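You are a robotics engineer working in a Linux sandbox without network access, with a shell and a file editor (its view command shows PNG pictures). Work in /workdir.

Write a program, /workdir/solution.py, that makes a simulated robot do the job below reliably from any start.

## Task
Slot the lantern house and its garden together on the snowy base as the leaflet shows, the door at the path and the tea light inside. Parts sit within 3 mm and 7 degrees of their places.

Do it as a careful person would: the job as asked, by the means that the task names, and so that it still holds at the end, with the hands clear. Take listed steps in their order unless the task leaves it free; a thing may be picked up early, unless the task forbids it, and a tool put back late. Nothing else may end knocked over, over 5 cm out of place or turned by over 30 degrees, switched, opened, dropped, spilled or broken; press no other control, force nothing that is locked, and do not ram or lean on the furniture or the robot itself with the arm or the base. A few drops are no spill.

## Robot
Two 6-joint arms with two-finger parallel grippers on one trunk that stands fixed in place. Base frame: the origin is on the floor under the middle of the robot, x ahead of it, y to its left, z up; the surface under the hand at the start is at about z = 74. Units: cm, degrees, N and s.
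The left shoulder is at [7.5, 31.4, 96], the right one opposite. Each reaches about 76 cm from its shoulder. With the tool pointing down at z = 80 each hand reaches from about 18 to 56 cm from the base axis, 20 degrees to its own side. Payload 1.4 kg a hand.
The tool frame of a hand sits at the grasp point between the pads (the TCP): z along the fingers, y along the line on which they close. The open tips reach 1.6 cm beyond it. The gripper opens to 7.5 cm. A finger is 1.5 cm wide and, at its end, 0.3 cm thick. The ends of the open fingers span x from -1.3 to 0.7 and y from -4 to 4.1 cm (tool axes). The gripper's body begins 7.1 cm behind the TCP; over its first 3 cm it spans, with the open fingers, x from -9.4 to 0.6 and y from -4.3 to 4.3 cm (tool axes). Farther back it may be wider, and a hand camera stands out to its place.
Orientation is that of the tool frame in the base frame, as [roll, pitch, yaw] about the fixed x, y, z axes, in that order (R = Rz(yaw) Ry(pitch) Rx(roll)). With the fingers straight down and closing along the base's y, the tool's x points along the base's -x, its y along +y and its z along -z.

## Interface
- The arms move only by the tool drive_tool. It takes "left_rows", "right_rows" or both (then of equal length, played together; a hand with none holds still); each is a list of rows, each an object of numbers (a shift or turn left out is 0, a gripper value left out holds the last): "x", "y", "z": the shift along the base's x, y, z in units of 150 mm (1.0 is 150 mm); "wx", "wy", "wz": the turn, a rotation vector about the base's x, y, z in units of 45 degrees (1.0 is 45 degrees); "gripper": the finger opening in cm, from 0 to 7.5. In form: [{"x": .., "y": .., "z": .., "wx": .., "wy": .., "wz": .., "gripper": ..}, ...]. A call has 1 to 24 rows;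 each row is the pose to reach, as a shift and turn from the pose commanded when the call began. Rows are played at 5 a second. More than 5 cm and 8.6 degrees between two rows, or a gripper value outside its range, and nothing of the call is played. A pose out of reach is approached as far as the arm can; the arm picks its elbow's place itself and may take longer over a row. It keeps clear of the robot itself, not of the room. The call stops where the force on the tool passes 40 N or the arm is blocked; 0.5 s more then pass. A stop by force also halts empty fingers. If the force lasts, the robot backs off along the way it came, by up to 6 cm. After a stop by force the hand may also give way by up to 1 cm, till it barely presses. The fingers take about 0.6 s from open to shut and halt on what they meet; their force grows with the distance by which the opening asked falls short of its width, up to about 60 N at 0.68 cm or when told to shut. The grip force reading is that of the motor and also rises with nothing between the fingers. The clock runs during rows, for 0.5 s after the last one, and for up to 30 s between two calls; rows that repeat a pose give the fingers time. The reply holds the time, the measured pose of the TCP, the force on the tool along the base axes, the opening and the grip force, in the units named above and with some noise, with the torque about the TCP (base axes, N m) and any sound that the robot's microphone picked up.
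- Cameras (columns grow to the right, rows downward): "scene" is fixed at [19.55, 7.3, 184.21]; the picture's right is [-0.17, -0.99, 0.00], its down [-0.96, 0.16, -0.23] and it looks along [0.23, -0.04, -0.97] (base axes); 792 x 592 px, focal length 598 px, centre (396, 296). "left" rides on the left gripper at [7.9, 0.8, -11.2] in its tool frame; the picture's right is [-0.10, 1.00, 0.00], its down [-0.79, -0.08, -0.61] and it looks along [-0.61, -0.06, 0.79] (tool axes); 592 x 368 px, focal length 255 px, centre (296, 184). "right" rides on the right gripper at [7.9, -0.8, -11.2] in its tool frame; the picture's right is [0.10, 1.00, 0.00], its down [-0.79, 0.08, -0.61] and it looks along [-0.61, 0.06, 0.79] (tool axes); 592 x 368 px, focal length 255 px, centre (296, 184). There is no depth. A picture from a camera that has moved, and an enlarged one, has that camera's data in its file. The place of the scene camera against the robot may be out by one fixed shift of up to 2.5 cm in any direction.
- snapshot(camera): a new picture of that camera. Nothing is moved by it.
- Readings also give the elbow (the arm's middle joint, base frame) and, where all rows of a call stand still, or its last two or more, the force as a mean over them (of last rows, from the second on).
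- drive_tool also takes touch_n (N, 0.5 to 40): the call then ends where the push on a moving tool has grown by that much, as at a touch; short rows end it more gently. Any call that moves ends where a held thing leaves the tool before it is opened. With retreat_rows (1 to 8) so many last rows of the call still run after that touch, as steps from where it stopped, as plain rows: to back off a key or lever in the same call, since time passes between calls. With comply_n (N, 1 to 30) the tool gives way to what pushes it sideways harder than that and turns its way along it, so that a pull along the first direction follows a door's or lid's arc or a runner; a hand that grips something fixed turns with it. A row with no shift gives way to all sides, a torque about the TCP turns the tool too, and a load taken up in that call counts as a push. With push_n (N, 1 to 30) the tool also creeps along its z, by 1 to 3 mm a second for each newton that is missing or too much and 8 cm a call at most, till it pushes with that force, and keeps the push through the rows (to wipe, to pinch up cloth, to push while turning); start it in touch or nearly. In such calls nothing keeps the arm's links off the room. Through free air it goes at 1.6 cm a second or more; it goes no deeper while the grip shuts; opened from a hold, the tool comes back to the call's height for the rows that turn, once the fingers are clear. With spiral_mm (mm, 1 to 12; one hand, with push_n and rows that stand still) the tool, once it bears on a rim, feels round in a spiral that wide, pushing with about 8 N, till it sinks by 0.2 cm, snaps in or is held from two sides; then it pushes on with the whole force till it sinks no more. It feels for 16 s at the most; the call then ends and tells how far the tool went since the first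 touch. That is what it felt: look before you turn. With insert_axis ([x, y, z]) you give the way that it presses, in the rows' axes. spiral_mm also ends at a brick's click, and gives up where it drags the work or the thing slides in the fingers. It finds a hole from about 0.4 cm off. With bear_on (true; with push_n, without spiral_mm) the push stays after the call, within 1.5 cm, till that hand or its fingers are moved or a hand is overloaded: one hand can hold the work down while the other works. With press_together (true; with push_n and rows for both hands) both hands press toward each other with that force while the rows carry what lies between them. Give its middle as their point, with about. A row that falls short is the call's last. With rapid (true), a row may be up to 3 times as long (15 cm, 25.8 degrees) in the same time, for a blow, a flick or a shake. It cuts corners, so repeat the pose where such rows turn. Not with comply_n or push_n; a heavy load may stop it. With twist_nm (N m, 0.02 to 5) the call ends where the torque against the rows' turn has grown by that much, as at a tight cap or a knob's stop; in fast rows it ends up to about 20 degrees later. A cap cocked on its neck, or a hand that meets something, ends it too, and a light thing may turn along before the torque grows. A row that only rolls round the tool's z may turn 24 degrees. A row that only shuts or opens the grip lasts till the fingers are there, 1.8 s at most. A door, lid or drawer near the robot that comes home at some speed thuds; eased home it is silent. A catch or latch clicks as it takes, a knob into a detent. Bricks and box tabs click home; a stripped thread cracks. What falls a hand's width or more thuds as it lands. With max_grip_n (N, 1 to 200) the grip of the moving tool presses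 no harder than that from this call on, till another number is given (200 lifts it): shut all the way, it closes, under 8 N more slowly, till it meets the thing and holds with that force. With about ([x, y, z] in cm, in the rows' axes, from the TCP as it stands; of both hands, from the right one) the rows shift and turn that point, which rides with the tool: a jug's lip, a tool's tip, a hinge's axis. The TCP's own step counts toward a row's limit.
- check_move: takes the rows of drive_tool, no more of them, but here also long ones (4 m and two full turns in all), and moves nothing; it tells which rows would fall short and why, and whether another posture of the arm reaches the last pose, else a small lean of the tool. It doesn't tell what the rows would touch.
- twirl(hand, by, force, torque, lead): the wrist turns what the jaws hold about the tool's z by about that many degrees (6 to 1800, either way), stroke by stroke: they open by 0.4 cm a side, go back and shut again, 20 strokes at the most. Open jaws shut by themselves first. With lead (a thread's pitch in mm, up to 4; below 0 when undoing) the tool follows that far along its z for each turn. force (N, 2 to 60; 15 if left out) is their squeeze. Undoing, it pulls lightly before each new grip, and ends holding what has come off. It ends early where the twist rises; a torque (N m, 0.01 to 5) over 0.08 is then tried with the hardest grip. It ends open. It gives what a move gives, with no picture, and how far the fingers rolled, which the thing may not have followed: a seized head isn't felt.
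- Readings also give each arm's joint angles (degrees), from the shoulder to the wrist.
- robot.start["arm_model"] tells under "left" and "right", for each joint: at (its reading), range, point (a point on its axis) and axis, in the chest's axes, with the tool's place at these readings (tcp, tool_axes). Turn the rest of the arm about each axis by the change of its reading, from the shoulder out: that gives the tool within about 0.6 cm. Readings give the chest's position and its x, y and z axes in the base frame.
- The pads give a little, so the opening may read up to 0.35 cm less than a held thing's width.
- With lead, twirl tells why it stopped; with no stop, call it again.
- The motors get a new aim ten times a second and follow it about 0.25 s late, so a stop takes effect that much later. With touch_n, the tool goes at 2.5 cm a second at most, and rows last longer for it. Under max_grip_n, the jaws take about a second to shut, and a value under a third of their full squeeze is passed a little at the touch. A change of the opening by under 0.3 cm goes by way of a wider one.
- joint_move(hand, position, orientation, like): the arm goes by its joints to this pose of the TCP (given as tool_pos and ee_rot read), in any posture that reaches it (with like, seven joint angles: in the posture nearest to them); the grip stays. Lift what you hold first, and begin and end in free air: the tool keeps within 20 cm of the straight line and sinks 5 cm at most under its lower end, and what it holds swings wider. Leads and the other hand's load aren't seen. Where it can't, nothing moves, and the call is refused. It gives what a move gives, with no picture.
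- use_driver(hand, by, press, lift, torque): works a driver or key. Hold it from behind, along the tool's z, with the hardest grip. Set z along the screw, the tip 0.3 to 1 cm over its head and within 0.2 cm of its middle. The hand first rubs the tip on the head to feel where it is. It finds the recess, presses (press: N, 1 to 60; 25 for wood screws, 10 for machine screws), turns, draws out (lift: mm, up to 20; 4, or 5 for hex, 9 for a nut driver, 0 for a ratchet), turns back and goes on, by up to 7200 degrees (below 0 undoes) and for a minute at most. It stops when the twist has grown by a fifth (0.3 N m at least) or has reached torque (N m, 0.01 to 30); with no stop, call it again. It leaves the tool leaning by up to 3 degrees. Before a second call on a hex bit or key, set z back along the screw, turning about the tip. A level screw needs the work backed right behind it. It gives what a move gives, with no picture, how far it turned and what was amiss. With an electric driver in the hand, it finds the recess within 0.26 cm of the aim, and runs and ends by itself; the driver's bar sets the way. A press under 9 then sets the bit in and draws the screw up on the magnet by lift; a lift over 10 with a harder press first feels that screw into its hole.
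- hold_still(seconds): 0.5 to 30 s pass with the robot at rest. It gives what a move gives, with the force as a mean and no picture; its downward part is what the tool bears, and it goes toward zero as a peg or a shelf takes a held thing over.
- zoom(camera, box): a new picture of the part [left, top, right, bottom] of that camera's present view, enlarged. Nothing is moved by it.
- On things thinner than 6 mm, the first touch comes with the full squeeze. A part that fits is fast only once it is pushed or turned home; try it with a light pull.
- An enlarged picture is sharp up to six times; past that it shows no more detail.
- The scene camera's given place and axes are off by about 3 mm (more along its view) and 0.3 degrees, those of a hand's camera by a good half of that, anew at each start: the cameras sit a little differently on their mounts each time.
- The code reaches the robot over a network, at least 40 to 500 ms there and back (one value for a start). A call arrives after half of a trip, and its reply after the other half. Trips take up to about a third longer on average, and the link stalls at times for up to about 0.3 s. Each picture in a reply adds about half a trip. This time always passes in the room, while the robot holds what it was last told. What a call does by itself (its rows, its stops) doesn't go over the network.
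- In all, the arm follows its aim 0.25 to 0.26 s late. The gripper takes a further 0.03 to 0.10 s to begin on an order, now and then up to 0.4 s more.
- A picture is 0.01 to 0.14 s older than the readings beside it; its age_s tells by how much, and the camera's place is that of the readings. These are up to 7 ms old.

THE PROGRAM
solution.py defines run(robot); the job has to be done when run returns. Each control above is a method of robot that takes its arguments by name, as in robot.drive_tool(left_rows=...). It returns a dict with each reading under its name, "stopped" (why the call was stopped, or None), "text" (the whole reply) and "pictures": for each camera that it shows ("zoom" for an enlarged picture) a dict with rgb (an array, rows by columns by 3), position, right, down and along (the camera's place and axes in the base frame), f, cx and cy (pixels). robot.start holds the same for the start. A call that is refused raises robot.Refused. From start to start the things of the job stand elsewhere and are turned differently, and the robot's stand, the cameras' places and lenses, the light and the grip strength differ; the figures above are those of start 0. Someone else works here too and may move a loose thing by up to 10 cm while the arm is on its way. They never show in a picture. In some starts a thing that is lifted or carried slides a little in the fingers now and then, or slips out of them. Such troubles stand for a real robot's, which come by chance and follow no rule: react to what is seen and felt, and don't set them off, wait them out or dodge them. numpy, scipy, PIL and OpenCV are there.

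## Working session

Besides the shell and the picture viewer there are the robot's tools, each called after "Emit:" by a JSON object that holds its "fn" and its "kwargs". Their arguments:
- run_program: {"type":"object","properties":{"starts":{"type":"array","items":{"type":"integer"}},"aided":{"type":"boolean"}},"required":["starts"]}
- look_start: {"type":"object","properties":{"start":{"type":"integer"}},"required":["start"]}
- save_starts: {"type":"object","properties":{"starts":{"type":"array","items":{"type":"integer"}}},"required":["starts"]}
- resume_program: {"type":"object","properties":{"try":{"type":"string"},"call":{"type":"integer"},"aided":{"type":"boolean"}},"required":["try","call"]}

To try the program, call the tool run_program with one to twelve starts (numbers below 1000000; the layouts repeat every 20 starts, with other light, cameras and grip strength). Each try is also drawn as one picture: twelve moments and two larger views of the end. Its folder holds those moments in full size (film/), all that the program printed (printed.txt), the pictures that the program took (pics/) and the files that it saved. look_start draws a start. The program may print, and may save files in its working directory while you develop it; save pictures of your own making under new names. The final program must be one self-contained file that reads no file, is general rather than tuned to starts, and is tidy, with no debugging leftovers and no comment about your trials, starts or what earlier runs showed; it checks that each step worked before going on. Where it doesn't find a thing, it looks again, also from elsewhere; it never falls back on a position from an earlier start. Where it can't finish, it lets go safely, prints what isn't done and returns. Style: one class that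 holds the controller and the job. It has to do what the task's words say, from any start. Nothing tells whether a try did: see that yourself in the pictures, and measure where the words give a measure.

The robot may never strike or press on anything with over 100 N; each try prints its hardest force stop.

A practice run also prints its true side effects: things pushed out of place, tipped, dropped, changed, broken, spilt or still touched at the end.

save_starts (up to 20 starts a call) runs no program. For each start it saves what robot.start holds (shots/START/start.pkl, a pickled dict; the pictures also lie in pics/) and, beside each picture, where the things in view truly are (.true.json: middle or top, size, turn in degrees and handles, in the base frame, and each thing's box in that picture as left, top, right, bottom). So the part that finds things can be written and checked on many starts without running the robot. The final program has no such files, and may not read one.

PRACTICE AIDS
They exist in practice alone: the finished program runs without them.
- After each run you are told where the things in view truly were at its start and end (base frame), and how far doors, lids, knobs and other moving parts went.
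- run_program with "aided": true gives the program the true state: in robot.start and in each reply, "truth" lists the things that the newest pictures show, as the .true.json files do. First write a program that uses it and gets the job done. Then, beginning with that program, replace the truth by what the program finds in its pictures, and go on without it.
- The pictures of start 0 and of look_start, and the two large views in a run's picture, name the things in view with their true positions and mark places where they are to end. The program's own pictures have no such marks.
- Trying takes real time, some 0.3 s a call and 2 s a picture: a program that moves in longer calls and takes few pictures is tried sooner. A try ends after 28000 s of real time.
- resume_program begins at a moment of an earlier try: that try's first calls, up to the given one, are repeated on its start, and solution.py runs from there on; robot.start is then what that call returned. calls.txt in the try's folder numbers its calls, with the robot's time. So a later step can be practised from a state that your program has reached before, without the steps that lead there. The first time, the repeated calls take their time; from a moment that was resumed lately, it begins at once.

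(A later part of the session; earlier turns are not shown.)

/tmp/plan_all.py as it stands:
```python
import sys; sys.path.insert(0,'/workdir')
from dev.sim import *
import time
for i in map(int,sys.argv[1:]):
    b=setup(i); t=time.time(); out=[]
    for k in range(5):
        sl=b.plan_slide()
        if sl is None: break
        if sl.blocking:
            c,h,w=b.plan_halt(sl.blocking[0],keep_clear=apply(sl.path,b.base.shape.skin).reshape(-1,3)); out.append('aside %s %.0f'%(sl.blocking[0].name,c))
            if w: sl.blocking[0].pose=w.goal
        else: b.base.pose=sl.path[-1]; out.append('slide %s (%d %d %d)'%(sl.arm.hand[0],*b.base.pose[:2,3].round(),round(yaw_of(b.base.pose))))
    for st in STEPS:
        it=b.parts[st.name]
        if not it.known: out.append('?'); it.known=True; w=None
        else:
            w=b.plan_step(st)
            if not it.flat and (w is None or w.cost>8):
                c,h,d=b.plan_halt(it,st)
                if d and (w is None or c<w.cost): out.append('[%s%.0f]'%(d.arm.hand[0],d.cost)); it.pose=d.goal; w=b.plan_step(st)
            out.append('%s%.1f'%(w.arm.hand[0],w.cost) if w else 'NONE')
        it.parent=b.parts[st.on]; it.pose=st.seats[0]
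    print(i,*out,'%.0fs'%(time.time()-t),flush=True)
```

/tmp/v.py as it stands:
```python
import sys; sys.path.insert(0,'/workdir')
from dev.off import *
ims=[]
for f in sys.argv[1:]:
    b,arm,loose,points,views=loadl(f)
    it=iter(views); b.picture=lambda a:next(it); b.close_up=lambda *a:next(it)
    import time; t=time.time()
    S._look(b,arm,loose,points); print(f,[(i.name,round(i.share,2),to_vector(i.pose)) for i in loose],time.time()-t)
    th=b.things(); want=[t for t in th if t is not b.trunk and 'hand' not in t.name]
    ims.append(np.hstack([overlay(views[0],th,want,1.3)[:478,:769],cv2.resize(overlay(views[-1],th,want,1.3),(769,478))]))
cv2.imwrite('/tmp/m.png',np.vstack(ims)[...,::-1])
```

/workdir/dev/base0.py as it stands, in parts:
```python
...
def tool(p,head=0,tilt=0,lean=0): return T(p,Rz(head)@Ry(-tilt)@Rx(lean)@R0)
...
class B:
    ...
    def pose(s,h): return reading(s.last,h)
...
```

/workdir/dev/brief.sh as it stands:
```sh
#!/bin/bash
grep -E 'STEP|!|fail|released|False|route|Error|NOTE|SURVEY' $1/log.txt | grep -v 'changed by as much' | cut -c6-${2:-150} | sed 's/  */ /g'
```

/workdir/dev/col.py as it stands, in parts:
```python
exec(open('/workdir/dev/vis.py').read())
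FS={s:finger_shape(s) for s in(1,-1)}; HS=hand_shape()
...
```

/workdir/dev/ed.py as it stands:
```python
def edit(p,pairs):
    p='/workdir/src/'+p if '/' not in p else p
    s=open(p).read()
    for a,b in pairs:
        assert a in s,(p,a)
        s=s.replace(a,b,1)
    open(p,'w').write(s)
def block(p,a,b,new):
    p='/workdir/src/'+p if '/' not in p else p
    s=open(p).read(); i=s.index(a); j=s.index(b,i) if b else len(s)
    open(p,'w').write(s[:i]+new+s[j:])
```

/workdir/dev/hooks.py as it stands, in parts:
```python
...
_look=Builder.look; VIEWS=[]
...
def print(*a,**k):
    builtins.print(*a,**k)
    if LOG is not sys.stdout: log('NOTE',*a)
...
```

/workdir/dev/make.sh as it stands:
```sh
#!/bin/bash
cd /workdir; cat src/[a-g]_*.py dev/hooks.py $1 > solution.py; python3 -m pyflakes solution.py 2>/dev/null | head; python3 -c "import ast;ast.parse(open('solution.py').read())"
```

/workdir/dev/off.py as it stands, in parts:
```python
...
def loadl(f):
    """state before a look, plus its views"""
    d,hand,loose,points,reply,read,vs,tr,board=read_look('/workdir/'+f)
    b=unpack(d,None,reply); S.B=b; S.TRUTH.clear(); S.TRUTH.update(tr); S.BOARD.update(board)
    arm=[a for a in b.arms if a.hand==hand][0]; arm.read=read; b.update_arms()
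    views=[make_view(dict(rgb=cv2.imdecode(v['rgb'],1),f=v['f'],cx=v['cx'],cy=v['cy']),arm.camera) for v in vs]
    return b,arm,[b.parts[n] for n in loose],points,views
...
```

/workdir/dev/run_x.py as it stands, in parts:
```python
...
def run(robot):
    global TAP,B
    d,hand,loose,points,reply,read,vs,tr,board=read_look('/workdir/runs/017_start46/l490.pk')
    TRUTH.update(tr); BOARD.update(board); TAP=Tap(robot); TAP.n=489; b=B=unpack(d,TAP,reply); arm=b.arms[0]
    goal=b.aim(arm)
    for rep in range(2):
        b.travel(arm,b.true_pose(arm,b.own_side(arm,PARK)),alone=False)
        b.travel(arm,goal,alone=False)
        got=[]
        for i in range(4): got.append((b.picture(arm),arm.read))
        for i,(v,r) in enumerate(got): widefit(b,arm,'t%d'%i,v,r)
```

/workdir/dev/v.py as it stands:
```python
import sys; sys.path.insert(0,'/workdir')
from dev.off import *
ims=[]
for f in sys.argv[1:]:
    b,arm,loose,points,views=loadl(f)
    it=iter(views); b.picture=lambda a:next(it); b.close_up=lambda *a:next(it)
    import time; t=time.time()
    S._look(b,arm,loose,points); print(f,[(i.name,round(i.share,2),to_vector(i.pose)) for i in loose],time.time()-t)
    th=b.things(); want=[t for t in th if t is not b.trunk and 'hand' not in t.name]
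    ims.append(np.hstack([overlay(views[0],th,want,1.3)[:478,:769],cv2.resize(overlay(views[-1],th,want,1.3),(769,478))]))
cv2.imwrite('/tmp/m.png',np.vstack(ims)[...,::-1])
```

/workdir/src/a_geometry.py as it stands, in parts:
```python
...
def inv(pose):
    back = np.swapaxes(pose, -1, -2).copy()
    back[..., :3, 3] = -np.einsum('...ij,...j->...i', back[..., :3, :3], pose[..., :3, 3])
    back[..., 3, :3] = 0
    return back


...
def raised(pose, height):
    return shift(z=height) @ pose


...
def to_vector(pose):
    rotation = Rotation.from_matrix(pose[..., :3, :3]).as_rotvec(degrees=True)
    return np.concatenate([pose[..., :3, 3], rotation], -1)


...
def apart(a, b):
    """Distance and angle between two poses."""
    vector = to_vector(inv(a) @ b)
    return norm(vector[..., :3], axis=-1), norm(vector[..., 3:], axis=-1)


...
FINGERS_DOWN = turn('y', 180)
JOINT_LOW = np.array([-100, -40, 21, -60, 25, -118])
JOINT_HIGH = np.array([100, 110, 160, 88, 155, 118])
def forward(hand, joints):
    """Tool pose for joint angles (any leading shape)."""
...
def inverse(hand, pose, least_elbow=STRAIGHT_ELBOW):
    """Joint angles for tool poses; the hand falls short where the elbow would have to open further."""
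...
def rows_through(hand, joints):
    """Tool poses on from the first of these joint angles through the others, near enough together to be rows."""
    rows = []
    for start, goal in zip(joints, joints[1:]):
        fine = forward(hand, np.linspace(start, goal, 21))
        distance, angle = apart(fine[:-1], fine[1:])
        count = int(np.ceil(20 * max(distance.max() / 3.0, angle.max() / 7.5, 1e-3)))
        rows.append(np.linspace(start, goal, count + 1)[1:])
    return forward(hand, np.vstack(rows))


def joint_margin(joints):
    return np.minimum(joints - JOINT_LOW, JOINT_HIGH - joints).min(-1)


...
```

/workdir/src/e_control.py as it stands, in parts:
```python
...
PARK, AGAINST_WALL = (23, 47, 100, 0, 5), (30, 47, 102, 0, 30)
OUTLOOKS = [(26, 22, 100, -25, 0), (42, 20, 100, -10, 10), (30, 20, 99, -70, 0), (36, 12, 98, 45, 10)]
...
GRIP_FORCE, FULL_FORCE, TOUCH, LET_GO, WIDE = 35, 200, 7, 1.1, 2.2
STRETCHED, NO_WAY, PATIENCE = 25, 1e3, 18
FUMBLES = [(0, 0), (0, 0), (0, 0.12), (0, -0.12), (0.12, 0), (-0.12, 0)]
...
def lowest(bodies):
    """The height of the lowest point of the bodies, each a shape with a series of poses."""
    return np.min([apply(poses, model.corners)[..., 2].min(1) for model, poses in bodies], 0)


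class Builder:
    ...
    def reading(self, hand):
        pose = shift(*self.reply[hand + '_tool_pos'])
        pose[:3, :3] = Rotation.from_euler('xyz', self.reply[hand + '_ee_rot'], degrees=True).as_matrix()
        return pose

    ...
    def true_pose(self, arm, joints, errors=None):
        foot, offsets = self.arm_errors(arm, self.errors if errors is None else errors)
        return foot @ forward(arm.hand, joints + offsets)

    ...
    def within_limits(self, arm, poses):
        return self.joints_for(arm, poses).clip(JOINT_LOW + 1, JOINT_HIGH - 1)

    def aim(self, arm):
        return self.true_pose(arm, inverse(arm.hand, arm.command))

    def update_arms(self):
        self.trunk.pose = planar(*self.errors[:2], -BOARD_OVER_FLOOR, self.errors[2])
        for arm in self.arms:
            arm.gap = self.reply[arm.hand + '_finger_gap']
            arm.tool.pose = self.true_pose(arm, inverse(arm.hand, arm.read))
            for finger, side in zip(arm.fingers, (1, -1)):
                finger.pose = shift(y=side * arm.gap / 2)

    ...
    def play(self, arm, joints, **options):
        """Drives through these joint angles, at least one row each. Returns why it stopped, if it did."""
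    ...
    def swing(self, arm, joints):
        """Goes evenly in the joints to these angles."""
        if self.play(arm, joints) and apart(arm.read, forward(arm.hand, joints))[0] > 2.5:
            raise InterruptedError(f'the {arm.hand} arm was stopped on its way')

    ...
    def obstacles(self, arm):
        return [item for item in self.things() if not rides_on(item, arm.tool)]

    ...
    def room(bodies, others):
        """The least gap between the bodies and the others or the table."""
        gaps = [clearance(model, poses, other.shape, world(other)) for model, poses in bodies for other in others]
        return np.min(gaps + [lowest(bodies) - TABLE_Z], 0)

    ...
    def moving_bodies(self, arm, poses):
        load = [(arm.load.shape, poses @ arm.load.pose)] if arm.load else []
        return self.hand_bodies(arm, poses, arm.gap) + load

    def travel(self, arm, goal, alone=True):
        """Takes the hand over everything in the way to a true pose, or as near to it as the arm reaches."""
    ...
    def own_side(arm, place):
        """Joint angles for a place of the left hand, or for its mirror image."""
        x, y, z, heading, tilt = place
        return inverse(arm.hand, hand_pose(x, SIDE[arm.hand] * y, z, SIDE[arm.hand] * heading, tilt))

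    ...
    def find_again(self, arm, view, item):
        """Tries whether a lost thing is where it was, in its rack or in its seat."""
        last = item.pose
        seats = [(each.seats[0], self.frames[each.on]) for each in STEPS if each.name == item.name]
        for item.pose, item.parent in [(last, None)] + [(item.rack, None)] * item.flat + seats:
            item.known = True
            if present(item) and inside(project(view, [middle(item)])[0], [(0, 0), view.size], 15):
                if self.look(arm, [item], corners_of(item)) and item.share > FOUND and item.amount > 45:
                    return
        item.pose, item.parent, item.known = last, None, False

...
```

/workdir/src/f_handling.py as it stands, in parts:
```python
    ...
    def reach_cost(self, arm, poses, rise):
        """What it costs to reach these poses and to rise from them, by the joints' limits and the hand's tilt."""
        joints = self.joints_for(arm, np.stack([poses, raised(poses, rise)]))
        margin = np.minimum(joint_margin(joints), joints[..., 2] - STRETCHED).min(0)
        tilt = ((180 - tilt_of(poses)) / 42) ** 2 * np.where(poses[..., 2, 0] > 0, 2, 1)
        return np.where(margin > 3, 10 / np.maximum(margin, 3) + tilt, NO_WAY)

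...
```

```bash
cd /workdir; cat > /tmp/e.py <<'E'
import sys; sys.path.insert(0,'/workdir/dev')
from ed import *
edit('a_geometry.py',[("JOINT_LOW = np.array([-100, -40, 21, -60, 25, -118])","JOINT_LOW = np.array([-100, -40, 27, -60, 25, -118])"),
("""        count = int(np.ceil(20 * max(distance.max() / 3.0, angle.max() / 7.5, 1e-3)))
""","""        count = int(np.ceil(max(20 * distance.max() / 3.0, 20 * angle.max() / 7.5, abs(goal - start)[:3].max() / 4, 0.1)))
""")])
edit('e_control.py',[("STRETCHED, NO_WAY, PATIENCE = 25, 1e3, 18","NO_WAY, PATIENCE = 1e3, 18"),
('''        """Goes evenly in the joints to these angles."""
        if self.play(arm, joints) and apart(arm.read, forward(arm.hand, joints))[0] > 2.5:
''','''        """Goes in the joints to these angles; it starts and ends gently, as the links would swing on."""
        start = inverse(arm.hand, arm.command)
        rows = np.arange(len(rows_through(arm.hand, [start, joints])) + 3)
        way = np.cumsum(np.minimum(np.minimum(rows + 1, rows[::-1] + 0.5), 3))
        stopped = self.play(arm, start + np.outer(way / way[-1], joints - start))
        if stopped and apart(arm.read, forward(arm.hand, joints))[0] > 2.5:
'''),
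("[(0, 0), view.size], 15)","np.outer((0, 1), view.size), 15)")])
edit('f_handling.py',[("margin = np.minimum(joint_margin(joints), joints[..., 2] - STRETCHED).min(0)","margin = joint_margin(joints).min(0)")])
E
python3 /tmp/e.py; python3 - <<'E'
import re
s=open('/workdir/dev/run_x.py').read()
s=s.replace("for rep in range(2):","for rep in range(4):").replace("for i in range(4): got","for i in range(3): got")
s=s.replace("b.travel(arm,b.true_pose(arm,b.own_side(arm,PARK)),alone=False)","b.travel(arm,b.true_pose(arm,b.own_side(arm,(34,22,98,-20,5))),alone=False)")
open('/workdir/dev/run_x.py','w').write(s)
E
bash dev/make.sh dev/run_x.py
```

```text
(no output)
```

Emit:
{"fn": "resume_program", "kwargs": {"try": "017_start46", "call": 489, "aided": true}}

```text
start 46: the program ran to its end; ended at 793 s after 28 calls; force stops 0; side effects: tree foot is still touched; picture: runs/021_start46/film.png
truly, at the start (base frame, cm): snowy base middle [40.1, 10.8, 76.2], turned 5.0 degrees; battery tea light middle [55.4, 37.9, 76.6], turned 137.0 degrees; door wall middle [29.8, 29.7, 78.2], turned -89.0 degrees; window wall middle [35.3, 29.8, 78.2], turned -89.0 degrees; gable wall middle [33.3, -8.3, 79.5], turned 1.0 degrees; gable wall middle [33.4, -13.5, 79.5], turned 1.0 degrees; folded roof middle [46.8, -4.1, 78.3], turned -179.0 degrees; chimney middle [60.4, 13.0, 76.0], turned -113.0 degrees; tabbed tree half middle [40.7, 34.4, 78.8], turned -89.0 degrees; pointed tree half middle [31.5, -19.0, 79.0], turned 1.0 degrees; tabbed tree half middle [40.8, 25.9, 78.8], turned -89.0 degrees; pointed tree half middle [40.0, -18.9, 79.0], turned 1.0 degrees; picket fence middle [46.7, 34.0, 76.8], turned -89.0 degrees; snowman middle [46.8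, 25.5, 78.1], turned -89.0 degrees; teal project board middle [42.1, 8.4, 74.9], turned -89.0 degrees
truly, at the end (base frame, cm): snowy base middle [36.1, 6.3, 76.2], turned 136.0 degrees; battery tea light middle [34.3, 4.5, 78.8], turned 94.0 degrees; door wall middle [36.3, 6.5, 79.4], turned 136.0 degrees; window wall middle [32.3, 2.5, 79.4], turned -44.0 degrees; gable wall middle [36.9, 2.0, 81.7], turned 46.0 degrees; gable wall middle [33.4, -13.5, 79.5], turned 1.0 degrees; folded roof middle [39.7, -30.7, 77.5], turned -179.0 degrees; chimney middle [30.7, 8.3, 78.2], turned -49.0 degrees; tabbed tree half middle [40.7, 34.4, 78.8], turned -89.0 degrees; pointed tree half middle [31.5, -19.0, 79.0], turned 1.0 degrees; tabbed tree half middle [39.9, -1.7, 87.2], turned -44.0 degrees; pointed tree half middle [40.0, -18.9, 79.0], turned 1.0 degrees; picket fence middle [46.7, 34.0, 76.8], turned -89.0 degrees; snowman middle [46.8, 25.5, 78.1], turned -89.0 degrees; teal project board middle [42.1, 8.4, 74.9], turned -89.0 degrees; lantern house leaflet middle [77.4, 0.9, 87.3], turned -79.0 degrees
```

```bash
cd /workdir; cat runs/021_start46/log.txt | cut -c1-220; tail -30 runs/021_start46/calls.txt | tr '\n' ';'
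```

```text
   2 c489 swing left [42.64 54.27 28.   87.   90.45 -3.01]
   7 c490 swing left [16.32  9.11 94.09 71.81 89.68 -3.67]
  16 c491 swing left [42.64 54.27 28.   87.   90.45 -3.01]
  25 c492 swing left [42.74 50.54 47.89 75.55 90.46 -2.91]
  35 c496 t0 0.83 [42.5 50.3 50.2 73.1 90.3 -3.4] read-cmd [ 0.27  0.04 -0.83] true-pred [0.15 0.15 0.05 0.08 0.15 0.04] [4.0, -2.9, 0.4]
  36 c496 t1 0.83 [42.5 50.3 50.2 73.1 90.3 -3.5] read-cmd [ 0.27  0.04 -0.84] true-pred [0.16 0.16 0.04 0.09 0.13 0.04] [4.0, -2.9, 0.4]
  37 c496 t2 0.84 [42.5 50.3 50.2 73.1 90.3 -3.5] read-cmd [ 0.27  0.04 -0.84] true-pred [0.14 0.15 0.05 0.08 0.16 0.05] [4.0, -2.9, 0.4]
  37 c496 swing left [42.64 54.27 28.   87.   90.45 -3.01]
  46 c497 swing left [16.32  9.11 94.09 71.81 89.68 -3.67]
  56 c498 swing left [42.64 54.27 28.   87.   90.45 -3.01]
  65 c499 swing left [42.74 50.54 47.89 75.55 90.46 -2.91]
  75 c503 t0 0.83 [42.5 50.1 50.3 73.  90.2 -3.5] read-cmd [ 0.29 -0.   -0.73] true-pred [0.16 0.42 0.01 0.55 0.12 0.1 ] [2.4, -1.5, 0.1]
  76 c503 t1 0.82 [42.5 50.1 50.2 73.  90.2 -3.5] read-cmd [ 0.29 -0.   -0.74] true-pred [ 0.03  0.19  0.03  0.03  0.55 -0.  ] [2.4, -1.5, 0.1]
  77 c503 t2 0.84 [42.5 50.1 50.2 73.  90.2 -3.5] read-cmd [ 0.29 -0.   -0.74] true-pred [0.02 0.21 0.02 0.08 0.57 0.02] [2.4, -1.5, 0.1]
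  77 c503 swing left [42.64 54.27 28.   87.   90.45 -3.01]
  85 c504 swing left [16.32  9.11 94.09 71.81 89.68 -3.67]
  95 c505 swing left [42.64 54.27 28.   87.   90.45 -3.01]
 104 c506 swing left [42.74 50.54 47.89 75.55 90.46 -2.91]
 114 c510 t0 0.85 [42.5 50.7 49.3 73.6 90.3 -3.5] read-cmd [ 0.37 -0.03 -0.72] true-pred [ 0.05  0.14 -0.01  0.08  0.43  0.06] [-2.0, 0.3, -0.4]
 115 c510 t1 0.83 [42.5 50.7 49.3 73.6 90.3 -3.5] read-cmd [ 0.37 -0.03 -0.72] true-pred [ 0.05  0.16 -0.02  0.14  0.42  0.09] [-2.0, 0.3, -0.4]
 116 c510 t2 0.84 [42.5 50.7 49.3 73.6 90.3 -3.5] read-cmd [ 0.37 -0.03 -0.72] true-pred [ 0.09  0.14 -0.01  0.1   0.3   0.04] [-2.0, 0.3, -0.4]
 116 c510 swing left [42.64 54.27 28.   87.   90.45 -3.01]
 124 c511 swing left [16.32  9.11 94.09 71.81 89.68 -3.67]
 133 c512 swing left [42.64 54.27 28.   87.   90.45 -3.01]
 142 c513 swing left [42.74 50.54 47.89 75.55 90.46 -2.91]
 152 c517 t0 0.82 [42.5 50.5 49.8 73.3 90.3 -3.4] read-cmd [ 0.24 -0.02 -0.81] true-pred [0.17 0.44 0.03 0.61 0.19 0.17] [1.7, -1.2, -0.4]
 153 c517 t1 0.84 [42.5 50.5 49.8 73.3 90.3 -3.5] read-cmd [ 0.25 -0.01 -0.83] true-pred [ 0.17  0.22  0.02  0.09  0.14 -0.02] [1.7, -1.2, -0.4]
 154 c517 t2 0.82 [42.5 50.5 49.8 73.3 90.3 -3.5] read-cmd [ 0.25 -0.01 -0.83] true-pred [0.03 0.2  0.02 0.06 0.59 0.01] [1.7, -1.2, -0.4]
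488 733.1 s drive_tool;489 723.9 s drive_tool;490 726.9 s drive_tool;491 731.6 s drive_tool;492 736.5 s drive_tool;493 738.8 s drive_tool;494 739.0 s snapshot;495 739.3 s snapshot;496 739.6 s snapshot;497 744.6 s drive_tool;498 749.3 s drive_tool;499 754.1 s drive_tool;500 756.9 s drive_tool;501 757.1 s snapshot;502 757.4 s snapshot;503 757.7 s snapshot;504 762.6 s drive_tool;505 767.4 s drive_tool;506 772.2 s drive_tool;507 774.5 s drive_tool;508 774.8 s snapshot;509 775.1 s snapshot;510 775.4 s snapshot;511 780.4 s drive_tool;512 785.2 s drive_tool;513 790.0 s drive_tool;514 792.3 s drive_tool;515 792.5 s snapshot;516 792.8 s snapshot;517 793.1 s snapshot;
```

```bash
cd /workdir; export OMP_NUM_THREADS=1; bash dev/make.sh; grep -n "c3[3-6][0-9]" runs/017_start57/log.txt | cut -c1-170 | head -50; python3 dev/v.py runs/017_start57/l340.pk | tail -3
```

```text
315: 918 c330   look right True [ 0.02 -0.11  0.02  0.1   0.17  0.05] board 0.00/0
316: 918 c330        roof 0.86/482 [ 0.05  0.12 -0.1   0.13 -0.01  0.1 ] err [ 0.03 -0.24 -0.08] yaw 89.8/89.6 tilt 1.4/2
317: 934 c336   look right True [ 0.02 -0.07 -0.01  0.07  0.14  0.08] board 0.00/0
318: 934 c336        roof 0.84/493 [ 0.05  0.08  0.    0.01 -0.15 -0.1 ] err [ 0.02 -0.12  0.03] yaw 89.9/89.6 tilt 1.4/2
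319: 938 c338   look left True [ 0.05 -0.05 -0.03 -0.27  0.01  0.05] board 0.80/304
320: 938 c338        roof 0.93/295 [ 0.29  0.01  0.01  0.09 -0.58 -0.17] err [0.02 0.14 0.05] yaw 89.7/89.6 tilt 2.0/2
321: 938 c338   hover [-0.18 -0.19 -0.5   0.39  1.95  0.12]
322: 943 c340   look right False [ 0.03 -0.09 -0.04  0.05  0.12  0.08] board 0.00/0
323: 943 c340        roof 0.47/279 [ 0.06  0.09  0.02 -0.   -0.12 -0.09] err [ 0.03  0.21 -0.13] yaw 89.8/89.6 tilt 0.1/0
324: 943 c340 NOTE the right camera did not find its bearings; looking round
325: 943 c340 SURVEY 2
326: 952 c342 NOTE the left hand has no free way; looking round
327: 952 c342 SURVEY 2
328: 952 c342 NOTE the left hand has no free way; looking round
329: 952 c342 SURVEY 2
330: 959 c345   look left True [-0.14 -0.01 -0.06 -0.03 -0.37 -0.15] board 0.92/413
331: 959 c345        base 1.00/78 [-0.05 -0.03  0.   -0.    0.   -0.  ] err [0.02 0.   0.05] yaw 93.3/93.6 tilt 0.0/0
332: 970 c348   look right True [-0.25  0.14  0.   -0.32 -0.37 -0.03] board 0.88/154
333: 970 c348        base 0.98/49 [ 0.08  0.03  0.   -0.   -0.    0.03] err [-0.01  0.08  0.05] yaw 93.3/93.6 tilt 0.0/0
334: 970 c348 STEP roof board right 4.0 [ -0.61  -0.     5.48  47.72   0.21 173.49] w 0.3 [ -6.  -39.   -0.9   0.    0.   90. ]
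335: 980 c351   look right False [ 0.02 -0.12 -0.01  0.09  0.11  0.  ] board 0.00/0
336: 980 c351        roof 0.48/279 [ 0.04  0.13 -0.01  0.08 -0.11 -0.05] err [-0.02  0.21 -0.1 ] yaw 89.9/89.6 tilt 0.9/1
337: 980 c351 NOTE the right camera did not find its bearings; looking round
338: 980 c351 SURVEY 2
339: 994 c355   look left True [-0.15 -0.09 -0.06  0.03 -0.33 -0.  ] board 0.93/478
340: 994 c355        base 1.00/82 [-0.05 -0.05  0.   -0.    0.   -0.01] err [0.04 0.03 0.05] yaw 93.3/93.6 tilt 0.0/0
341:1004 c358   look right True [-0.19  0.1  -0.03 -0.22 -0.39 -0.11] board 0.87/190
342:1004 c358        base 1.00/46 [ 0.03  0.04  0.   -0.   -0.    0.04] err [0.   0.06 0.05] yaw 93.4/93.6 tilt 0.0/0
343:1005 c358 STEP roof board right 4.0 [ -0.61  -0.     5.48  47.72   0.21 173.49] w 0.3 [ -6.  -39.   -0.9   0.    0.   90. ]
344:1015 c362   look right True [ 0.   -0.09  0.02  0.09  0.12  0.07] board 0.00/0
345:1015 c362        roof 0.84/481 [-0.26  0.09 -0.03 -0.02  0.35  0.05] err [ 0.04 -0.11 -0.04] yaw 89.9/89.6 tilt 0.7/1
346:1029 c367   look right True [-0.04 -0.09 -0.01 -0.04  0.18  0.1 ] board 0.00/0
347:1029 c367        roof 0.84/480 [-0.01  0.07  0.02 -0.12 -0.18 -0.06] err [ 0.1  -0.1  -0.06] yaw 90.0/89.6 tilt 1.1/2
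348:1034 c369   look left True [ 0.07 -0.04  0.03 -0.27  0.03 -0.04] board 0.78/291
349:1034 c369        roof 0.93/301 [ 0.07  0.01  0.    0.12 -0.45 -0.19] err [ 0.1  -0.06 -0.05] yaw 89.8/89.6 tilt 1.6/2
350:1034 c369   hover [-0.5  -0.12 -0.32  0.35  1.56  0.05]
runs/017_start57/l340.pk [('roof', np.float64(0.47), array([   3.32,   -0.02,    6.  , -173.43,    0.11,   47.71]))] 0.6273889541625977
```

```bash
cd /workdir; bash dev/brief.sh runs/017_start57 | grep -v released
```

```text
c10 SURVEY 4
c37 STEP base left [-1.22 -3.45 2.2 -0. -0. 90.59] [-8. -2. 2.2 -0. -0. 75. ]
c46 look left False [ 0.01 -0.01 -0. -0.08 0.14 0.04] board 0.54/427
c46 NOTE the left camera did not find its bearings; looking round
c46 SURVEY 2
c55 STEP tea light base left 3.2 [ 0.19 0.05 0.92 3.93 -29.83 14.65] w 3.6
c97 STEP door wall base left 0.7 [ 0. 0. 4.6 0. -0. 180. ] w 0.3
c149 STEP window wall base left 0.6 [ 0. 0. 4.6 0. -0. 180. ] w 0.3
c200 STEP first gable base left 1.1 [ 0. 0. 7. 0. -20. 0.] w 0.3
c254 STEP second gable base left 1.7 [ 0. 0. 7. 0. -30. 0.] w 0.3
c301 STEP roof board right 5.0 [ -0.3 0. 5.4 46.59 -0. 173.87] w 0.3 [ -6. -39. -0.9 0. 0. 90. ]
c340 look right False [ 0.03 -0.09 -0.04 0.05 0.12 0.08] board 0.00/0
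c340 NOTE the right camera did not find its bearings; looking round
c340 SURVEY 2
c342 NOTE the left hand has no free way; looking round
c342 SURVEY 2
c342 NOTE the left hand has no free way; looking round
c342 SURVEY 2
c348 STEP roof board right 4.0 [ -0.61 -0. 5.48 47.72 0.21 173.49] w 0.3 [ -6. -39. -0.9 0. 0. 90. ]
c351 look right False [ 0.02 -0.12 -0.01 0.09 0.11 0. ] board 0.00/0
c351 NOTE the right camera did not find its bearings; looking round
c351 SURVEY 2
c358 STEP roof board right 4.0 [ -0.61 -0. 5.48 47.72 0.21 173.49] w 0.3 [ -6. -39. -0.9 0. 0. 90. ]
c389 STEP roof base right 2.8 [ -0.3 0. 5.4 0. -40. 0. ] w 0.3
c450 STEP chimney roof left 5.9 [ 0.5 0. 3.35 0. -52. 0. ] w 2.6
c503 STEP first tabbed half base left 0.9 [ 0. 0. 5.7 0. -10. 0. ] w 0.3
c557 STEP second tabbed half base left 1.1 [ 0. 0. 5.7 0. -0. 0. ] w 0.3
c606 STEP first pointed half base right 3.4 [ 0. 0. 7.09 0. -20. 0. ] w 0.3
c656 STEP second pointed half base left 5.6 [ 0. 0. 7.16 0. -40. 0. ] w 0.3
c722 STEP snowman base left 1.5 [ 0. 0. 4.3 15.69 -0. 179.32] w 0.3
c736 NOTE the fingers missed the snowman; looking round
c736 SURVEY 2
c743 STEP snowman base left 1.5 [ 0. 0. 4.3 15.69 -0. 179.32] w 0.3
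c797 STEP fence base left 1.4 [ 0. 0. 2.2 31.26 -0. 177.27] w 0.3
c870 SURVEY 4
c885 NOTE The lantern house and its garden are built.
```

```bash
cd /workdir; export OMP_NUM_THREADS=1; cat dev/sim.py dev/plan_all.py | head -80; cat > /tmp/a.py <<'E'
import sys; sys.path.insert(0,'/workdir')
from dev.off import *
b,arm,loose,points,views=loadl('runs/017_start57/l340.pk')
L,R=b.arms
print(to_vector(L.command),inverse('left',L.command),to_vector(R.command))
R.command=R.read=forward('right',b.own_side(R,PARK)); b.update_arms()
arm=L; goal=b.true_pose(arm,b.own_side(arm,OUTLOOKS[0]))
ends = np.array([b.aim(arm), b.true_pose(arm, b.within_limits(arm, goal))])
heights = lowest(b.moving_bodies(arm, ends)); print(heights)
for level in (10.5,18,22):
    over = b.within_limits(arm, raised(ends, np.maximum(level - heights, 0)))
    corners = np.array([inverse(arm.hand, arm.command), *over, b.within_limits(arm, goal)])
    poses = b.true_pose(arm, np.vstack([np.linspace(a, c, count) for a, c, count in zip(corners, corners[1:], (6, 30, 6))]))
    print(corners)
    for o in b.obstacles(arm):
        g=b.room(b.moving_bodies(arm,poses),[o])
        if g.min()<2: print(level,o.name,g.round(1))
E
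python3 /tmp/a.py 2>&1 | tail -50
```

```text
from dev.off import *
import json,glob
def truths(i):
    out={}
    for f in glob.glob('/workdir/shots/%d/pics/*.true.json'%i):
        d=json.load(open(f)); d=d if isinstance(d,list) else d.get('things',d)
        for t in d: out[(t['name'],tuple(np.round(t['centre'],0)))]=t
    return list(out.values())
class R:
    Refused=Exception
def setup(i):
    r=R(); r.start=pickle.load(open('/workdir/shots/%d/start.pkl'%i,'rb')); tr=truths(i); b=Builder(r)
    A=[];Bp=[]
    for t in tr:
        for k,n in (('door wall','door wall'),('window wall','window wall'),('snowman','snowman'),('picket fence','fence')):
            if t['name']==k: A.append(RACKS[n][:2]); Bp.append(t['centre'][:2]); yaw=t['yaw']+90
    g=[t for t in tr if t['name']=='gable wall']
    if len(g)==2: A.append((-9,-19.1)); Bp.append(np.mean([t['centre'][:2] for t in g],0)); yaw=g[0]['yaw']
    bd=[t for t in tr if 'board' in t['name']]
    if A: T=turn('z',yaw); P=shift(*(np.mean(Bp,0)-apply(T,[np.r_[np.mean(A,0),0]])[0,:2]),74.9)@T
    else: P=planar(*bd[0]['centre'][:2],74.9,bd[0]['yaw']+90); yaw=bd[0]['yaw']+90
    st=inv(P); b.errors[:3]=st[0,3],st[1,3],yaw_of(st); b.update_arms(); b.boardpose=P
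    for n,k in (('base','snowy base'),('tea light','battery tea light'),('roof','folded roof'),('chimney','chimney')):
        L=[t for t in tr if t['name']==k]; it=b.parts[n]
        if not L: continue
        t=L[0]; c=apply(st,[t['centre']])[0]; rest=it.rests[0]
        if n=='chimney' and t['tilt']>45: rest=it.rests[1]
        it.pose=lying(it,c[:2],t['yaw']-yaw,rest); it.known=it.seen=True
        if 3<t['tilt']<45:
            k=(abs(c[:2])-BOARD_HALF).argmax(); out=np.zeros(3); out[k]=np.sign(c[k]); m=middle(it)
            it.pose=shift(*c)@from_vector(np.r_[0,0,0,np.cross([0,0,1],out)*t['tilt']])@shift(*-m)@it.pose
    L=[t for t in tr if 'leaflet' in t['name']]
    if L: b.leaflet.pose=st@planar(*L[0]['centre'][:2],74,L[0]['yaw']+90)@shift(-9.6)
    else: b.leaflet.pose=shift(22,0,TABLE_Z)
    for a in b.arms: a.command=a.read=forward(a.hand,b.own_side(a,PARK)); a.parked=True
    b.update_arms(); return b
import sys; sys.path.insert(0,'/workdir')
from dev.sim import *
import time
def dry(b,out):
    def deliver(item,w):
        if w.step is None:
            out.append('{H%s%.0f}'%(w.arm.hand[0],w.cost)); t=b.other(w.arm); w.arm.load=None; t.load=item; t.width=w.take.width; item.parent=t.tool; item.pose=inv(w.take.pose); return
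        out.append(('[%s %s%.0f]'%(item.name[:5],w.arm.hand[0],w.cost)) if w.step.on=='board' else '%s%.1f'%(w.arm.hand[0],w.cost))
        w.arm.load=None; item.parent=None; item.pose=w.goal; item.share=1
    def carry(w): b.base.pose=w.path[-1]; out.append('base %s (%d %d %d)'%(w.arm.hand[0],*b.base.pose[:2,3].round(),round(yaw_of(b.base.pose))))
    b.deliver=deliver; b.carry_base=carry
if __name__=='__main__':
  S.LOG=open('/dev/null','w')
  for i in map(int,sys.argv[1:]):
    b=setup(i); t=time.time(); out=[]; dry(b,out)
    for k in range(25):
        if not b.undone(): break
        try: b.advance()
        except InterruptedError as e: out.append('NONE %s'%e); break
    print(i,*out,'%.0fs'%(time.time()-t),flush=True)
[ 22.22  13.09  98.28  96.62 102.83 -39.83] [ 27.81 -30.3  132.36  49.23  52.9  -48.81] [ 49.14 -26.34  81.71 108.39 107.13 -28.35]
[21.59 23.52]
[[ 27.81 -30.3  132.36  49.23  52.9  -48.81]
 [ 27.81 -30.3  132.36  49.23  52.9  -48.81]
 [ 22.34  -2.68 102.69  79.99  90.    -2.66]
 [ 22.34  -2.68 102.69  79.99  90.    -2.66]]
10.5 trunk [3.  3.  3.  3.  3.  3.  3.  3.  3.  2.9 2.5 2.3 1.9 1.6 1.7 1.5 1.3 1.1 0.8 0.8 0.8 0.6 1.  1.3 1.8 1.9 2.3 2.8 3.  3.  3.  3.  3.  3.  3.  3.  3.  3.  3.  3.  3.  3. ]
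[[ 27.81 -30.3  132.36  49.23  52.9  -48.81]
 [ 27.81 -30.3  132.36  49.23  52.9  -48.81]
 [ 22.34  -2.68 102.69  79.99  90.    -2.66]
 [ 22.34  -2.68 102.69  79.99  90.    -2.66]]
18 trunk [3.  3.  3.  3.  3.  3.  3.  3.  3.  2.9 2.5 2.3 1.9 1.6 1.7 1.5 1.3 1.1 0.8 0.8 0.8 0.6 1.  1.3 1.8 1.9 2.3 2.8 3.  3.  3.  3.  3.  3.  3.  3.  3.  3.  3.  3.  3.  3. ]
[[ 27.81 -30.3  132.36  49.23  52.9  -48.81]
 [ 27.81 -30.25 131.41  50.14  52.9  -48.82]
 [ 22.34  -2.68 102.69  79.99  90.    -2.66]
 [ 22.34  -2.68 102.69  79.99  90.    -2.66]]
22 trunk [3.  3.  3.  3.  3.  3.  3.  3.  3.  2.8 2.7 2.2 1.8 1.8 1.7 1.5 1.3 1.1 0.8 0.9 0.8 0.7 1.2 1.4 1.8 2.  2.4 2.9 3.  3.  3.  3.  3.  3.  3.  3.  3.  3.  3.  3.  3.  3. ]
```

```bash
cd /workdir; grep -n "STEP snowman" -A22 runs/017_start57/log.txt | cut -c1-170 | head -26; grep -n "STEP roof base" -A95 runs/017_start57/log.txt | grep -v "  base " | cut -c6-175 | tail -64
```

```text
695:1974 c722 STEP snowman base left 1.5 [  0.     0.     4.3   15.69  -0.   179.32] w 0.3
696-1986 c727   look left True [ 0.23  0.13  0.09 -0.19 -0.2   0.06] board 0.96/1082
697-1986 c727        snowman 0.62/266 [0. 0. 0. 0. 0. 0.] err [-0.03  0.04  0.  ] yaw -90.0/-90.4 tilt 0.0/0
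698-1993 c731   look left True [ 0.21  0.02  0.15 -0.3  -0.06  0.1 ] board 0.96/1312
699-1993 c731        snowman 0.72/232 [0. 0. 0. 0. 0. 0.] err [-0.03  0.04  0.  ] yaw -90.0/-90.4 tilt 0.0/0
700-1993 c731   hover [ 0.22  0.22  0.22 -0.44  0.22  0.3 ]
701-2000 c734   look left True [ 0.11  0.02 -0.05 -0.13 -0.07 -0.02] board 0.96/1296
702-2000 c734        snowman 0.70/236 [0. 0. 0. 0. 0. 0.] err [-0.03  0.04  0.  ] yaw -90.0/-90.4 tilt 0.0/0
703-2003 c735   feel left 0.37 F [2.2, 0.3, 0.7]
704-2004 c736 NOTE the fingers missed the snowman; looking round
705-2004 c736 SURVEY 2
706-2012 c740   look left True [-0.08 -0.03 -0.04 -0.1  -0.32  0.1 ] board 0.95/412
707-2012 c740        base 1.00/60 [-0.07  0.    0.   -0.   -0.   -0.18] err [ 0.04 -0.    0.06] yaw 93.4/93.6 tilt 0.0/0
708-2019 c743   look right True [-0.18  0.03 -0.04 -0.06 -0.48 -0.01] board 0.90/210
709-2019 c743        base 0.95/33 [-0.03 -0.03  0.   -0.   -0.   -0.02] err [ 0.07 -0.03  0.06] yaw 93.4/93.6 tilt 0.0/0
710:2019 c743 STEP snowman base left 1.5 [  0.     0.     4.3   15.69  -0.   179.32] w 0.3
711-2034 c748   look left True [ 0.24  0.15  0.14 -0.21 -0.13  0.14] board 0.96/1109
712-2034 c748        snowman 0.66/269 [0. 0. 0. 0. 0. 0.] err [-0.03  0.04  0.  ] yaw -90.0/-90.4 tilt 0.0/0
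713-2042 c752   look left True [ 0.19  0.    0.04 -0.14 -0.1   0.1 ] board 0.96/1309
714-2042 c752        snowman 0.71/235 [0. 0. 0. 0. 0. 0.] err [-0.03  0.04  0.  ] yaw -90.0/-90.4 tilt 0.0/0
715-2042 c752   hover [ 0.17  0.26  0.24 -0.45  0.41  0.33]
716-2048 c755   look left True [ 0.08  0.04 -0.04 -0.04 -0.04 -0.05] board 0.95/1274
717-2048 c755        snowman 0.69/252 [0. 0. 0. 0. 0. 0.] err [-0.03  0.04  0.  ] yaw -90.0/-90.4 tilt 0.0/0
718-2048 c755   hover [-0.06 -0.07 -0.26  0.16  0.22 -0.24]
719-2054 c758   look left True [ 0.11  0.04  0.05 -0.12 -0.07 -0.03] board 0.96/1298
720-2054 c758        snowman 0.70/230 [0. 0. 0. 0. 0. 0.] err [-0.03  0.04  0.  ] yaw -90.0/-90.4 tilt 0.0/0
155 c419   hover [-0.18  0.04 -0.15 -0.14  0.9   0.32]
164 c422   look right True [-0.13 -0.05  0.02  0.11 -0.06 -0.03] board 0.94/366
164 c422        first gable 0.34/111 [-0.01 -0.01  0.02  0.14  0.12 -0.48] err [-0.04 -0.09 -0.09] yaw 2.3/3.6 tilt 1.2/1
164 c422        second gable 0.59/15 [ 0.   -0.01  0.   -0.02  0.08 -0.05] err [ 0.02  0.01 -0.01] yaw 3.1/2.6 tilt 0.6/0
164 c422        roof 0.90/506 [ 0.12 -0.07  0.08 -0.15 -0.17  0.1 ] err [ 0.03 -0.04 -0.07] yaw 93.2/92.6 tilt 0.3/0
170 c423   feel left 0.25 F [-0.2, 0.7, 0.8]
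178 c427   look right True [-0.01 -0.2  -0.12  0.27  0.09  0.15] board 0.93/368
178 c427        first gable 0.35/102 [-0.01  0.02  0.01  0.12  0.07 -0.23] err [-0.04 -0.08 -0.08] yaw 2.0/3.6 tilt 1.3/1
178 c427        second gable 0.68/22 [-0.01  0.02  0.01 -0.03  0.12  0.02] err [ 0.02  0.03 -0.  ] yaw 3.1/2.6 tilt 0.6/0
178 c427        roof 0.88/505 [-0.08 -0.22  0.09 -0.13  0.1  -0.27] err [-0.06  0.   -0.05] yaw 92.6/92.6 tilt 0.3/0
183 c429   look left True [ 0.13 -0.02  0.01 -0.15  0.06  0.06] board 0.91/823
183 c429        roof 0.90/346 [ 0.04  0.01 -0.01  0.07  0.1  -0.16] err [-0.07  0.05 -0.06] yaw 92.4/92.6 tilt 0.3/0
183 c429   hover [-0.29 -0.08 -0.42  0.59  0.27  0.41]
191 c432   look right True [-0.09 -0.1   0.02  0.11  0.02  0.02] board 0.95/384
191 c432        first gable 0.37/110 [ 0.02 -0.01  0.02 -0.04 -0.12 -0.11] err [-0.04 -0.09 -0.07] yaw 1.9/3.6 tilt 1.2/1
191 c432        second gable 0.59/15 [ 0.01 -0.01  0.   -0.03  0.01  0.1 ] err [ 0.02  0.03 -0.  ] yaw 3.2/2.6 tilt 0.6/0
191 c432        roof 0.91/505 [ 0.07 -0.11  0.04 -0.12 -0.07  0.04] err [-0.    0.   -0.08] yaw 92.9/92.6 tilt 0.4/0
191 c432   hover [ 0.06 -0.05 -0.04  0.25  0.38  0.2 ]
199 c435   look right True [-0.08 -0.09  0.04  0.06  0.03  0.02] board 0.94/380
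199 c435        first gable 0.37/113 [-0.01 -0.01 -0.   -0.1   0.03  0.01] err [-0.05 -0.09 -0.07] yaw 2.0/3.6 tilt 1.1/1
199 c435        second gable 0.28/10 [-0.01 -0.01 -0.    0.    0.02  0.02] err [ 0.02  0.02 -0.  ] yaw 3.2/2.6 tilt 0.6/0
199 c435        roof 0.91/499 [ 0.08 -0.1   0.03 -0.03  0.04 -0.04] err [ 0.02 -0.09 -0.1 ] yaw 93.5/93.6 tilt 0.2/0
199 c435   hover [ 0.19  0.1   0.15 -0.23  0.2  -0.16]
209 c438   look right True [-0.16 -0.02  0.06  0.03 -0.06 -0.04] board 0.94/374
209 c438        first gable 0.40/107 [ 0.02 -0.01  0.01  0.24  0.01 -0.11] err [-0.03 -0.12 -0.06] yaw 1.8/3.6 tilt 1.4/1
209 c438        second gable 0.57/19 [ 0.02 -0.01 -0.   -0.06  0.05  0.04] err [ 0.04  0.01 -0.  ] yaw 3.2/2.6 tilt 0.7/0
209 c438        roof 0.88/503 [ 0.17 -0.02  0.05 -0.06 -0.06  0.01] err [-0.02 -0.05 -0.04] yaw 93.5/93.6 tilt 0.1/0
209 c438   hover [-0.13 -0.05 -0.04 -0.09  0.02 -0.26]
218 c441   look right True [-0.16 -0.    0.09  0.04  0.   -0.09] board 0.95/383
218 c441        first gable 0.41/109 [ 0.   -0.01  0.02  0.22 -0.   -0.05] err [-0.02 -0.15 -0.05] yaw 1.8/3.6 tilt 1.6/1
218 c441        second gable 0.53/17 [-0.   -0.01 -0.   -0.07 -0.02  0.02] err [ 0.03  0.01 -0.  ] yaw 3.2/2.6 tilt 0.8/0
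218 c441        roof 0.89/503 [ 0.17 -0.01  0.04 -0.09  0.01  0.04] err [-0.04 -0.02 -0.06] yaw 93.5/93.6 tilt 0.4/0
218 c441   hover [-0.08  0.05  0.08 -0.34 -0.27 -0.06]
223 c443   feel left 0.19 F [-0.4, 0.5, 0.6]
227 c444   feel left 0.21 F [0.6, 1.2, 3.5]
234 c448   look right True [-0.04 -0.06  0.05  0.1   0.05  0.09] board 0.93/407
234 c448        roof 0.92/603 [ 0.19 -0.06 -0.   -0.08 -0.14 -0.17] err [-0.04 -0.05 -0.11] yaw 93.1/92.6 tilt 0.2/0
238 c450   look left True [ 0.14 -0.08 -0.07 -0.22  0.04 -0.02] board 0.91/730
238 c450        roof 0.86/431 [-0.02  0.05  0.   -0.02  0.13 -0.16] err [-0.09 -0.06 -0.11] yaw 92.9/92.6 tilt 0.1/0
238 c450   released roof [ 0.15 -0.01 -0.   -0.1  -0.02 -0.29] 0.86/431 SITS
238 c450 STEP chimney roof left 5.9 [  0.5    0.     3.35   0.   -52.     0.  ] w 2.6
258 c458   look left True [ 0.75 -0.27  0.2   0.29  0.8  -0.49] board 0.99/262
258 c458        chimney 0.81/182 [ 0.07 -0.01  0.05 -0.21 -1.09 -0.71] err [ 0.1  -0.02 -0.04] yaw -46.4/133.6 tilt 1.1/0
264 c462   look left True [ 0.15 -0.05 -0.12 -0.13  0.17 -0.03] board 0.96/409
264 c462        chimney 0.77/186 [-0.07  0.04  0.08  0.11 -0.72  0.4 ] err [0.06 0.07 0.03] yaw -46.0/133.6 tilt 1.8/0
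264 c462   hover [ 0.35 -0.18 -0.12 -0.2   1.12 -0.02]
269 c465   look left True [ 0.13 -0.09 -0.07 -0.12  0.08  0.05] board 0.96/418
269 c465        chimney 0.74/187 [-0.02  0.    0.01 -0.    0.11 -0.14] err [0.05 0.09 0.04] yaw -46.1/133.6 tilt 1.7/0
271 c466   feel left 0.06 F [0.5, -0.1, 0.7]
274 c468   look left True [ 0.19 -0.05 -0.05 -0.12  0.2   0.02] board 0.94/376
274 c468        chimney 0.86/138 [ 0.05 -0.03  0.01  0.02 -0.55 -0.46] err [0.04 0.05 0.05] yaw -46.6/133.6 tilt 2.2/0
276 c469   closed gap 2.50
279 c470   feel left 0.36 F [4.0, -0.7, -0.5]
287 c474   look left True [ 0.16 -0.07 -0.01  0.23 -0.02 -0.14] board 0.98/380
287 c474        roof 0.96/159 [ 0.11 -0.11 -0.    0.25  0.52 -0.28] err [ 0.03  0.08 -0.11] yaw 92.6/92.6 tilt 0.5/0
287 c474        chimney 0.87/117 [-0.2  -0.11 -0.14 -0.4   7.45  1.14] err [ 0.05  0.1  -0.21] yaw -85.7/92.6 tilt 8.1/3
303 c480   look left True [ 0.2  -0.03 -0.   -0.05  0.03 -0.04] board 0.95/167
303 c480        roof 0.88/431 [ 0.08  0.    0.   -0.1  -0.34  0.38] err [ 0.01  0.14 -0.11] yaw 93.0/92.6 tilt 0.2/0
303 c480        chimney 0.82/124 [-0.11 -0.02 -0.17  0.04  0.28  0.01] err [ 0.1   0.09 -0.27] yaw -86.9/91.6 tilt 0.3/5
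308 c482   look right True [-0.19  0.06  0.05  0.04  0.31  0.1 ] board 0.93/611
308 c482        chimney 0.79/93 [ 0.03 -0.01  0.22 -0.32 -5.09 -0.99] err [ 0.09  0.23 -0.06] yaw -87.9/91.6 tilt 4.8/5
308 c482   hover [ 0.12 -0.17 -0.89  0.83 -4.62  0.4 ]
316 c485   look left True [ 0.14  0.03 -0.1  -0.17  0.12 -0.09] board 0.94/254
316 c485        roof 0.93/432 [-0.07  0.   -0.   -0.05 -0.04  0.  ] err [ 0.01  0.07 -0.11] yaw 93.0/92.6 tilt 0.1/0
```

```bash
cd /workdir; export OMP_NUM_THREADS=1; cat > /tmp/a.py <<'E'
import sys,re; sys.path.insert(0,'/workdir')
from dev.off import *
import glob
for n in (419,422,427,432,435,438,441,448,462,465,468,474,480,485,727,731,734,748,752,755,758):
    f='runs/017_start57/l%d.pk'%n
    b,arm,loose,points,views=loadl(f)
    r=b.reading(arm.hand); p=arm.tool.pose.copy()
    it=iter(views); b.picture=lambda a:next(it); b.close_up=lambda *a:next(it)
    S._look(b,arm,loose,points); q=arm.tool.pose.copy(); b.update_arms()
    print(n,arm.hand,'pic-reply',to_vector(inv(r)@arm.read),'fit',to_vector(inv(p)@q),'left',to_vector(inv(arm.tool.pose)@q))
E
python3 /tmp/a.py 2>&1 | tail -50
```

```text
419 left pic-reply [ 0.12 -0.03 -0.   -0.02  0.11  0.05] fit [-0.07 -0.16  0.12  0.02 -0.18  0.01] left [-0.01 -0.02  0.02 -0.05 -0.01  0.01]
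422 right pic-reply [-0.12 -0.05  0.01  0.16 -0.1   0.02] fit [-0.01  0.01  0.01 -0.05  0.04 -0.05] left [-0.   -0.    0.   -0.03  0.02 -0.02]
427 right pic-reply [-0.18 -0.07  0.01  0.1  -0.06  0.  ] fit [ 0.16 -0.13 -0.12  0.17  0.14  0.15] left [ 0.01 -0.   -0.01  0.   -0.01 -0.  ]
432 right pic-reply [-0.15 -0.09  0.02  0.1  -0.03 -0.  ] fit [0.05 0.   0.   0.01 0.05 0.02] left [ 0.01  0.   -0.    0.01 -0.   -0.01]
435 right pic-reply [-0.14 -0.06  0.06  0.05 -0.03 -0.01] fit [ 0.05 -0.02 -0.01  0.01  0.06  0.03] left [ 0.01 -0.   -0.   -0.    0.01 -0.  ]
438 right pic-reply [-0.14 -0.04  0.06  0.08 -0.06  0.03] fit [-0.02  0.03  0.   -0.05 -0.01 -0.07] left [ 0.    0.01 -0.   -0.01  0.   -0.03]
441 right pic-reply [-0.13 -0.06  0.06  0.15 -0.03  0.03] fit [-0.03  0.06  0.03 -0.11  0.02 -0.11] left [-0.    0.01  0.   -0.03  0.02 -0.04]
448 right pic-reply [-0.14 -0.05  0.05  0.11 -0.12  0.04] fit [ 0.09 -0.01 -0.   -0.01  0.16  0.05] left [ 0.   -0.   -0.   -0.01  0.01 -0.01]
462 left pic-reply [ 0.13 -0.02 -0.06 -0.03  0.08  0.13] fit [ 0.02 -0.02 -0.07 -0.1   0.08 -0.16] left [ 0.01 -0.02 -0.02 -0.04 -0.02 -0.03]
465 left pic-reply [ 0.11 -0.03 -0.04 -0.12  0.09  0.1 ] fit [ 0.01 -0.07 -0.03  0.   -0.01 -0.04] left [ 0.01 -0.02 -0.02 -0.04 -0.04 -0.01]
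468 left pic-reply [ 0.12 -0.01 -0.04 -0.08  0.15  0.1 ] fit [ 0.07 -0.04 -0.01 -0.05  0.05 -0.07] left [ 0.01 -0.01 -0.01 -0.04 -0.03 -0.01]
474 left pic-reply [0.16 0.02 0.01 0.06 0.18 0.02] fit [-0.   -0.09 -0.02  0.17 -0.19 -0.15] left [ 0.   -0.   -0.01  0.01 -0.03  0.  ]
480 left pic-reply [ 0.13 -0.01  0.02 -0.06  0.21  0.08] fit [ 0.06 -0.02 -0.02  0.   -0.18 -0.13] left [ 0.01 -0.   -0.01 -0.   -0.05 -0.  ]
485 left pic-reply [ 0.12 -0.01  0.02 -0.06  0.16  0.  ] fit [ 0.01  0.04 -0.12 -0.12 -0.04 -0.1 ] left [ 0.    0.   -0.03 -0.01 -0.02 -0.02]
727 left pic-reply [ 0.08  0.13 -0.03  0.13  0.02 -0.06] fit [ 0.15  0.01  0.12 -0.32 -0.21  0.12] left [ 0.02 -0.04 -0.   -0.11 -0.05 -0.  ]
731 left pic-reply [ 0.07  0.1   0.08  0.01 -0.   -0.03] fit [ 0.14 -0.08  0.07 -0.31 -0.05  0.13] left [ 0.02 -0.07 -0.01 -0.22 -0.04  0.03]
734 left pic-reply [ 0.08  0.12 -0.05  0.09 -0.01 -0.06] fit [ 0.03 -0.1  -0.01 -0.22 -0.05  0.04] left [ 0.01 -0.07 -0.01 -0.21 -0.03  0.03]
748 left pic-reply [ 0.08  0.09 -0.02  0.18 -0.02  0.01] fit [ 0.16  0.06  0.16 -0.4  -0.1   0.12] left [ 0.01 -0.03 -0.   -0.09 -0.04 -0.  ]
752 left pic-reply [ 0.05  0.09 -0.02  0.08 -0.03 -0.02] fit [ 0.14 -0.09  0.05 -0.22 -0.07  0.12] left [ 0.02 -0.07 -0.01 -0.2  -0.04  0.02]
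755 left pic-reply [ 0.08  0.1  -0.03  0.18  0.01 -0.08] fit [-0.   -0.06 -0.02 -0.21 -0.05  0.02] left [ 0.   -0.05 -0.01 -0.18 -0.02  0.02]
758 left pic-reply [ 0.13  0.12  0.02  0.06  0.   -0.06] fit [-0.02 -0.08  0.02 -0.18 -0.07  0.03] left [-0.   -0.06 -0.   -0.16 -0.02  0.03]
```

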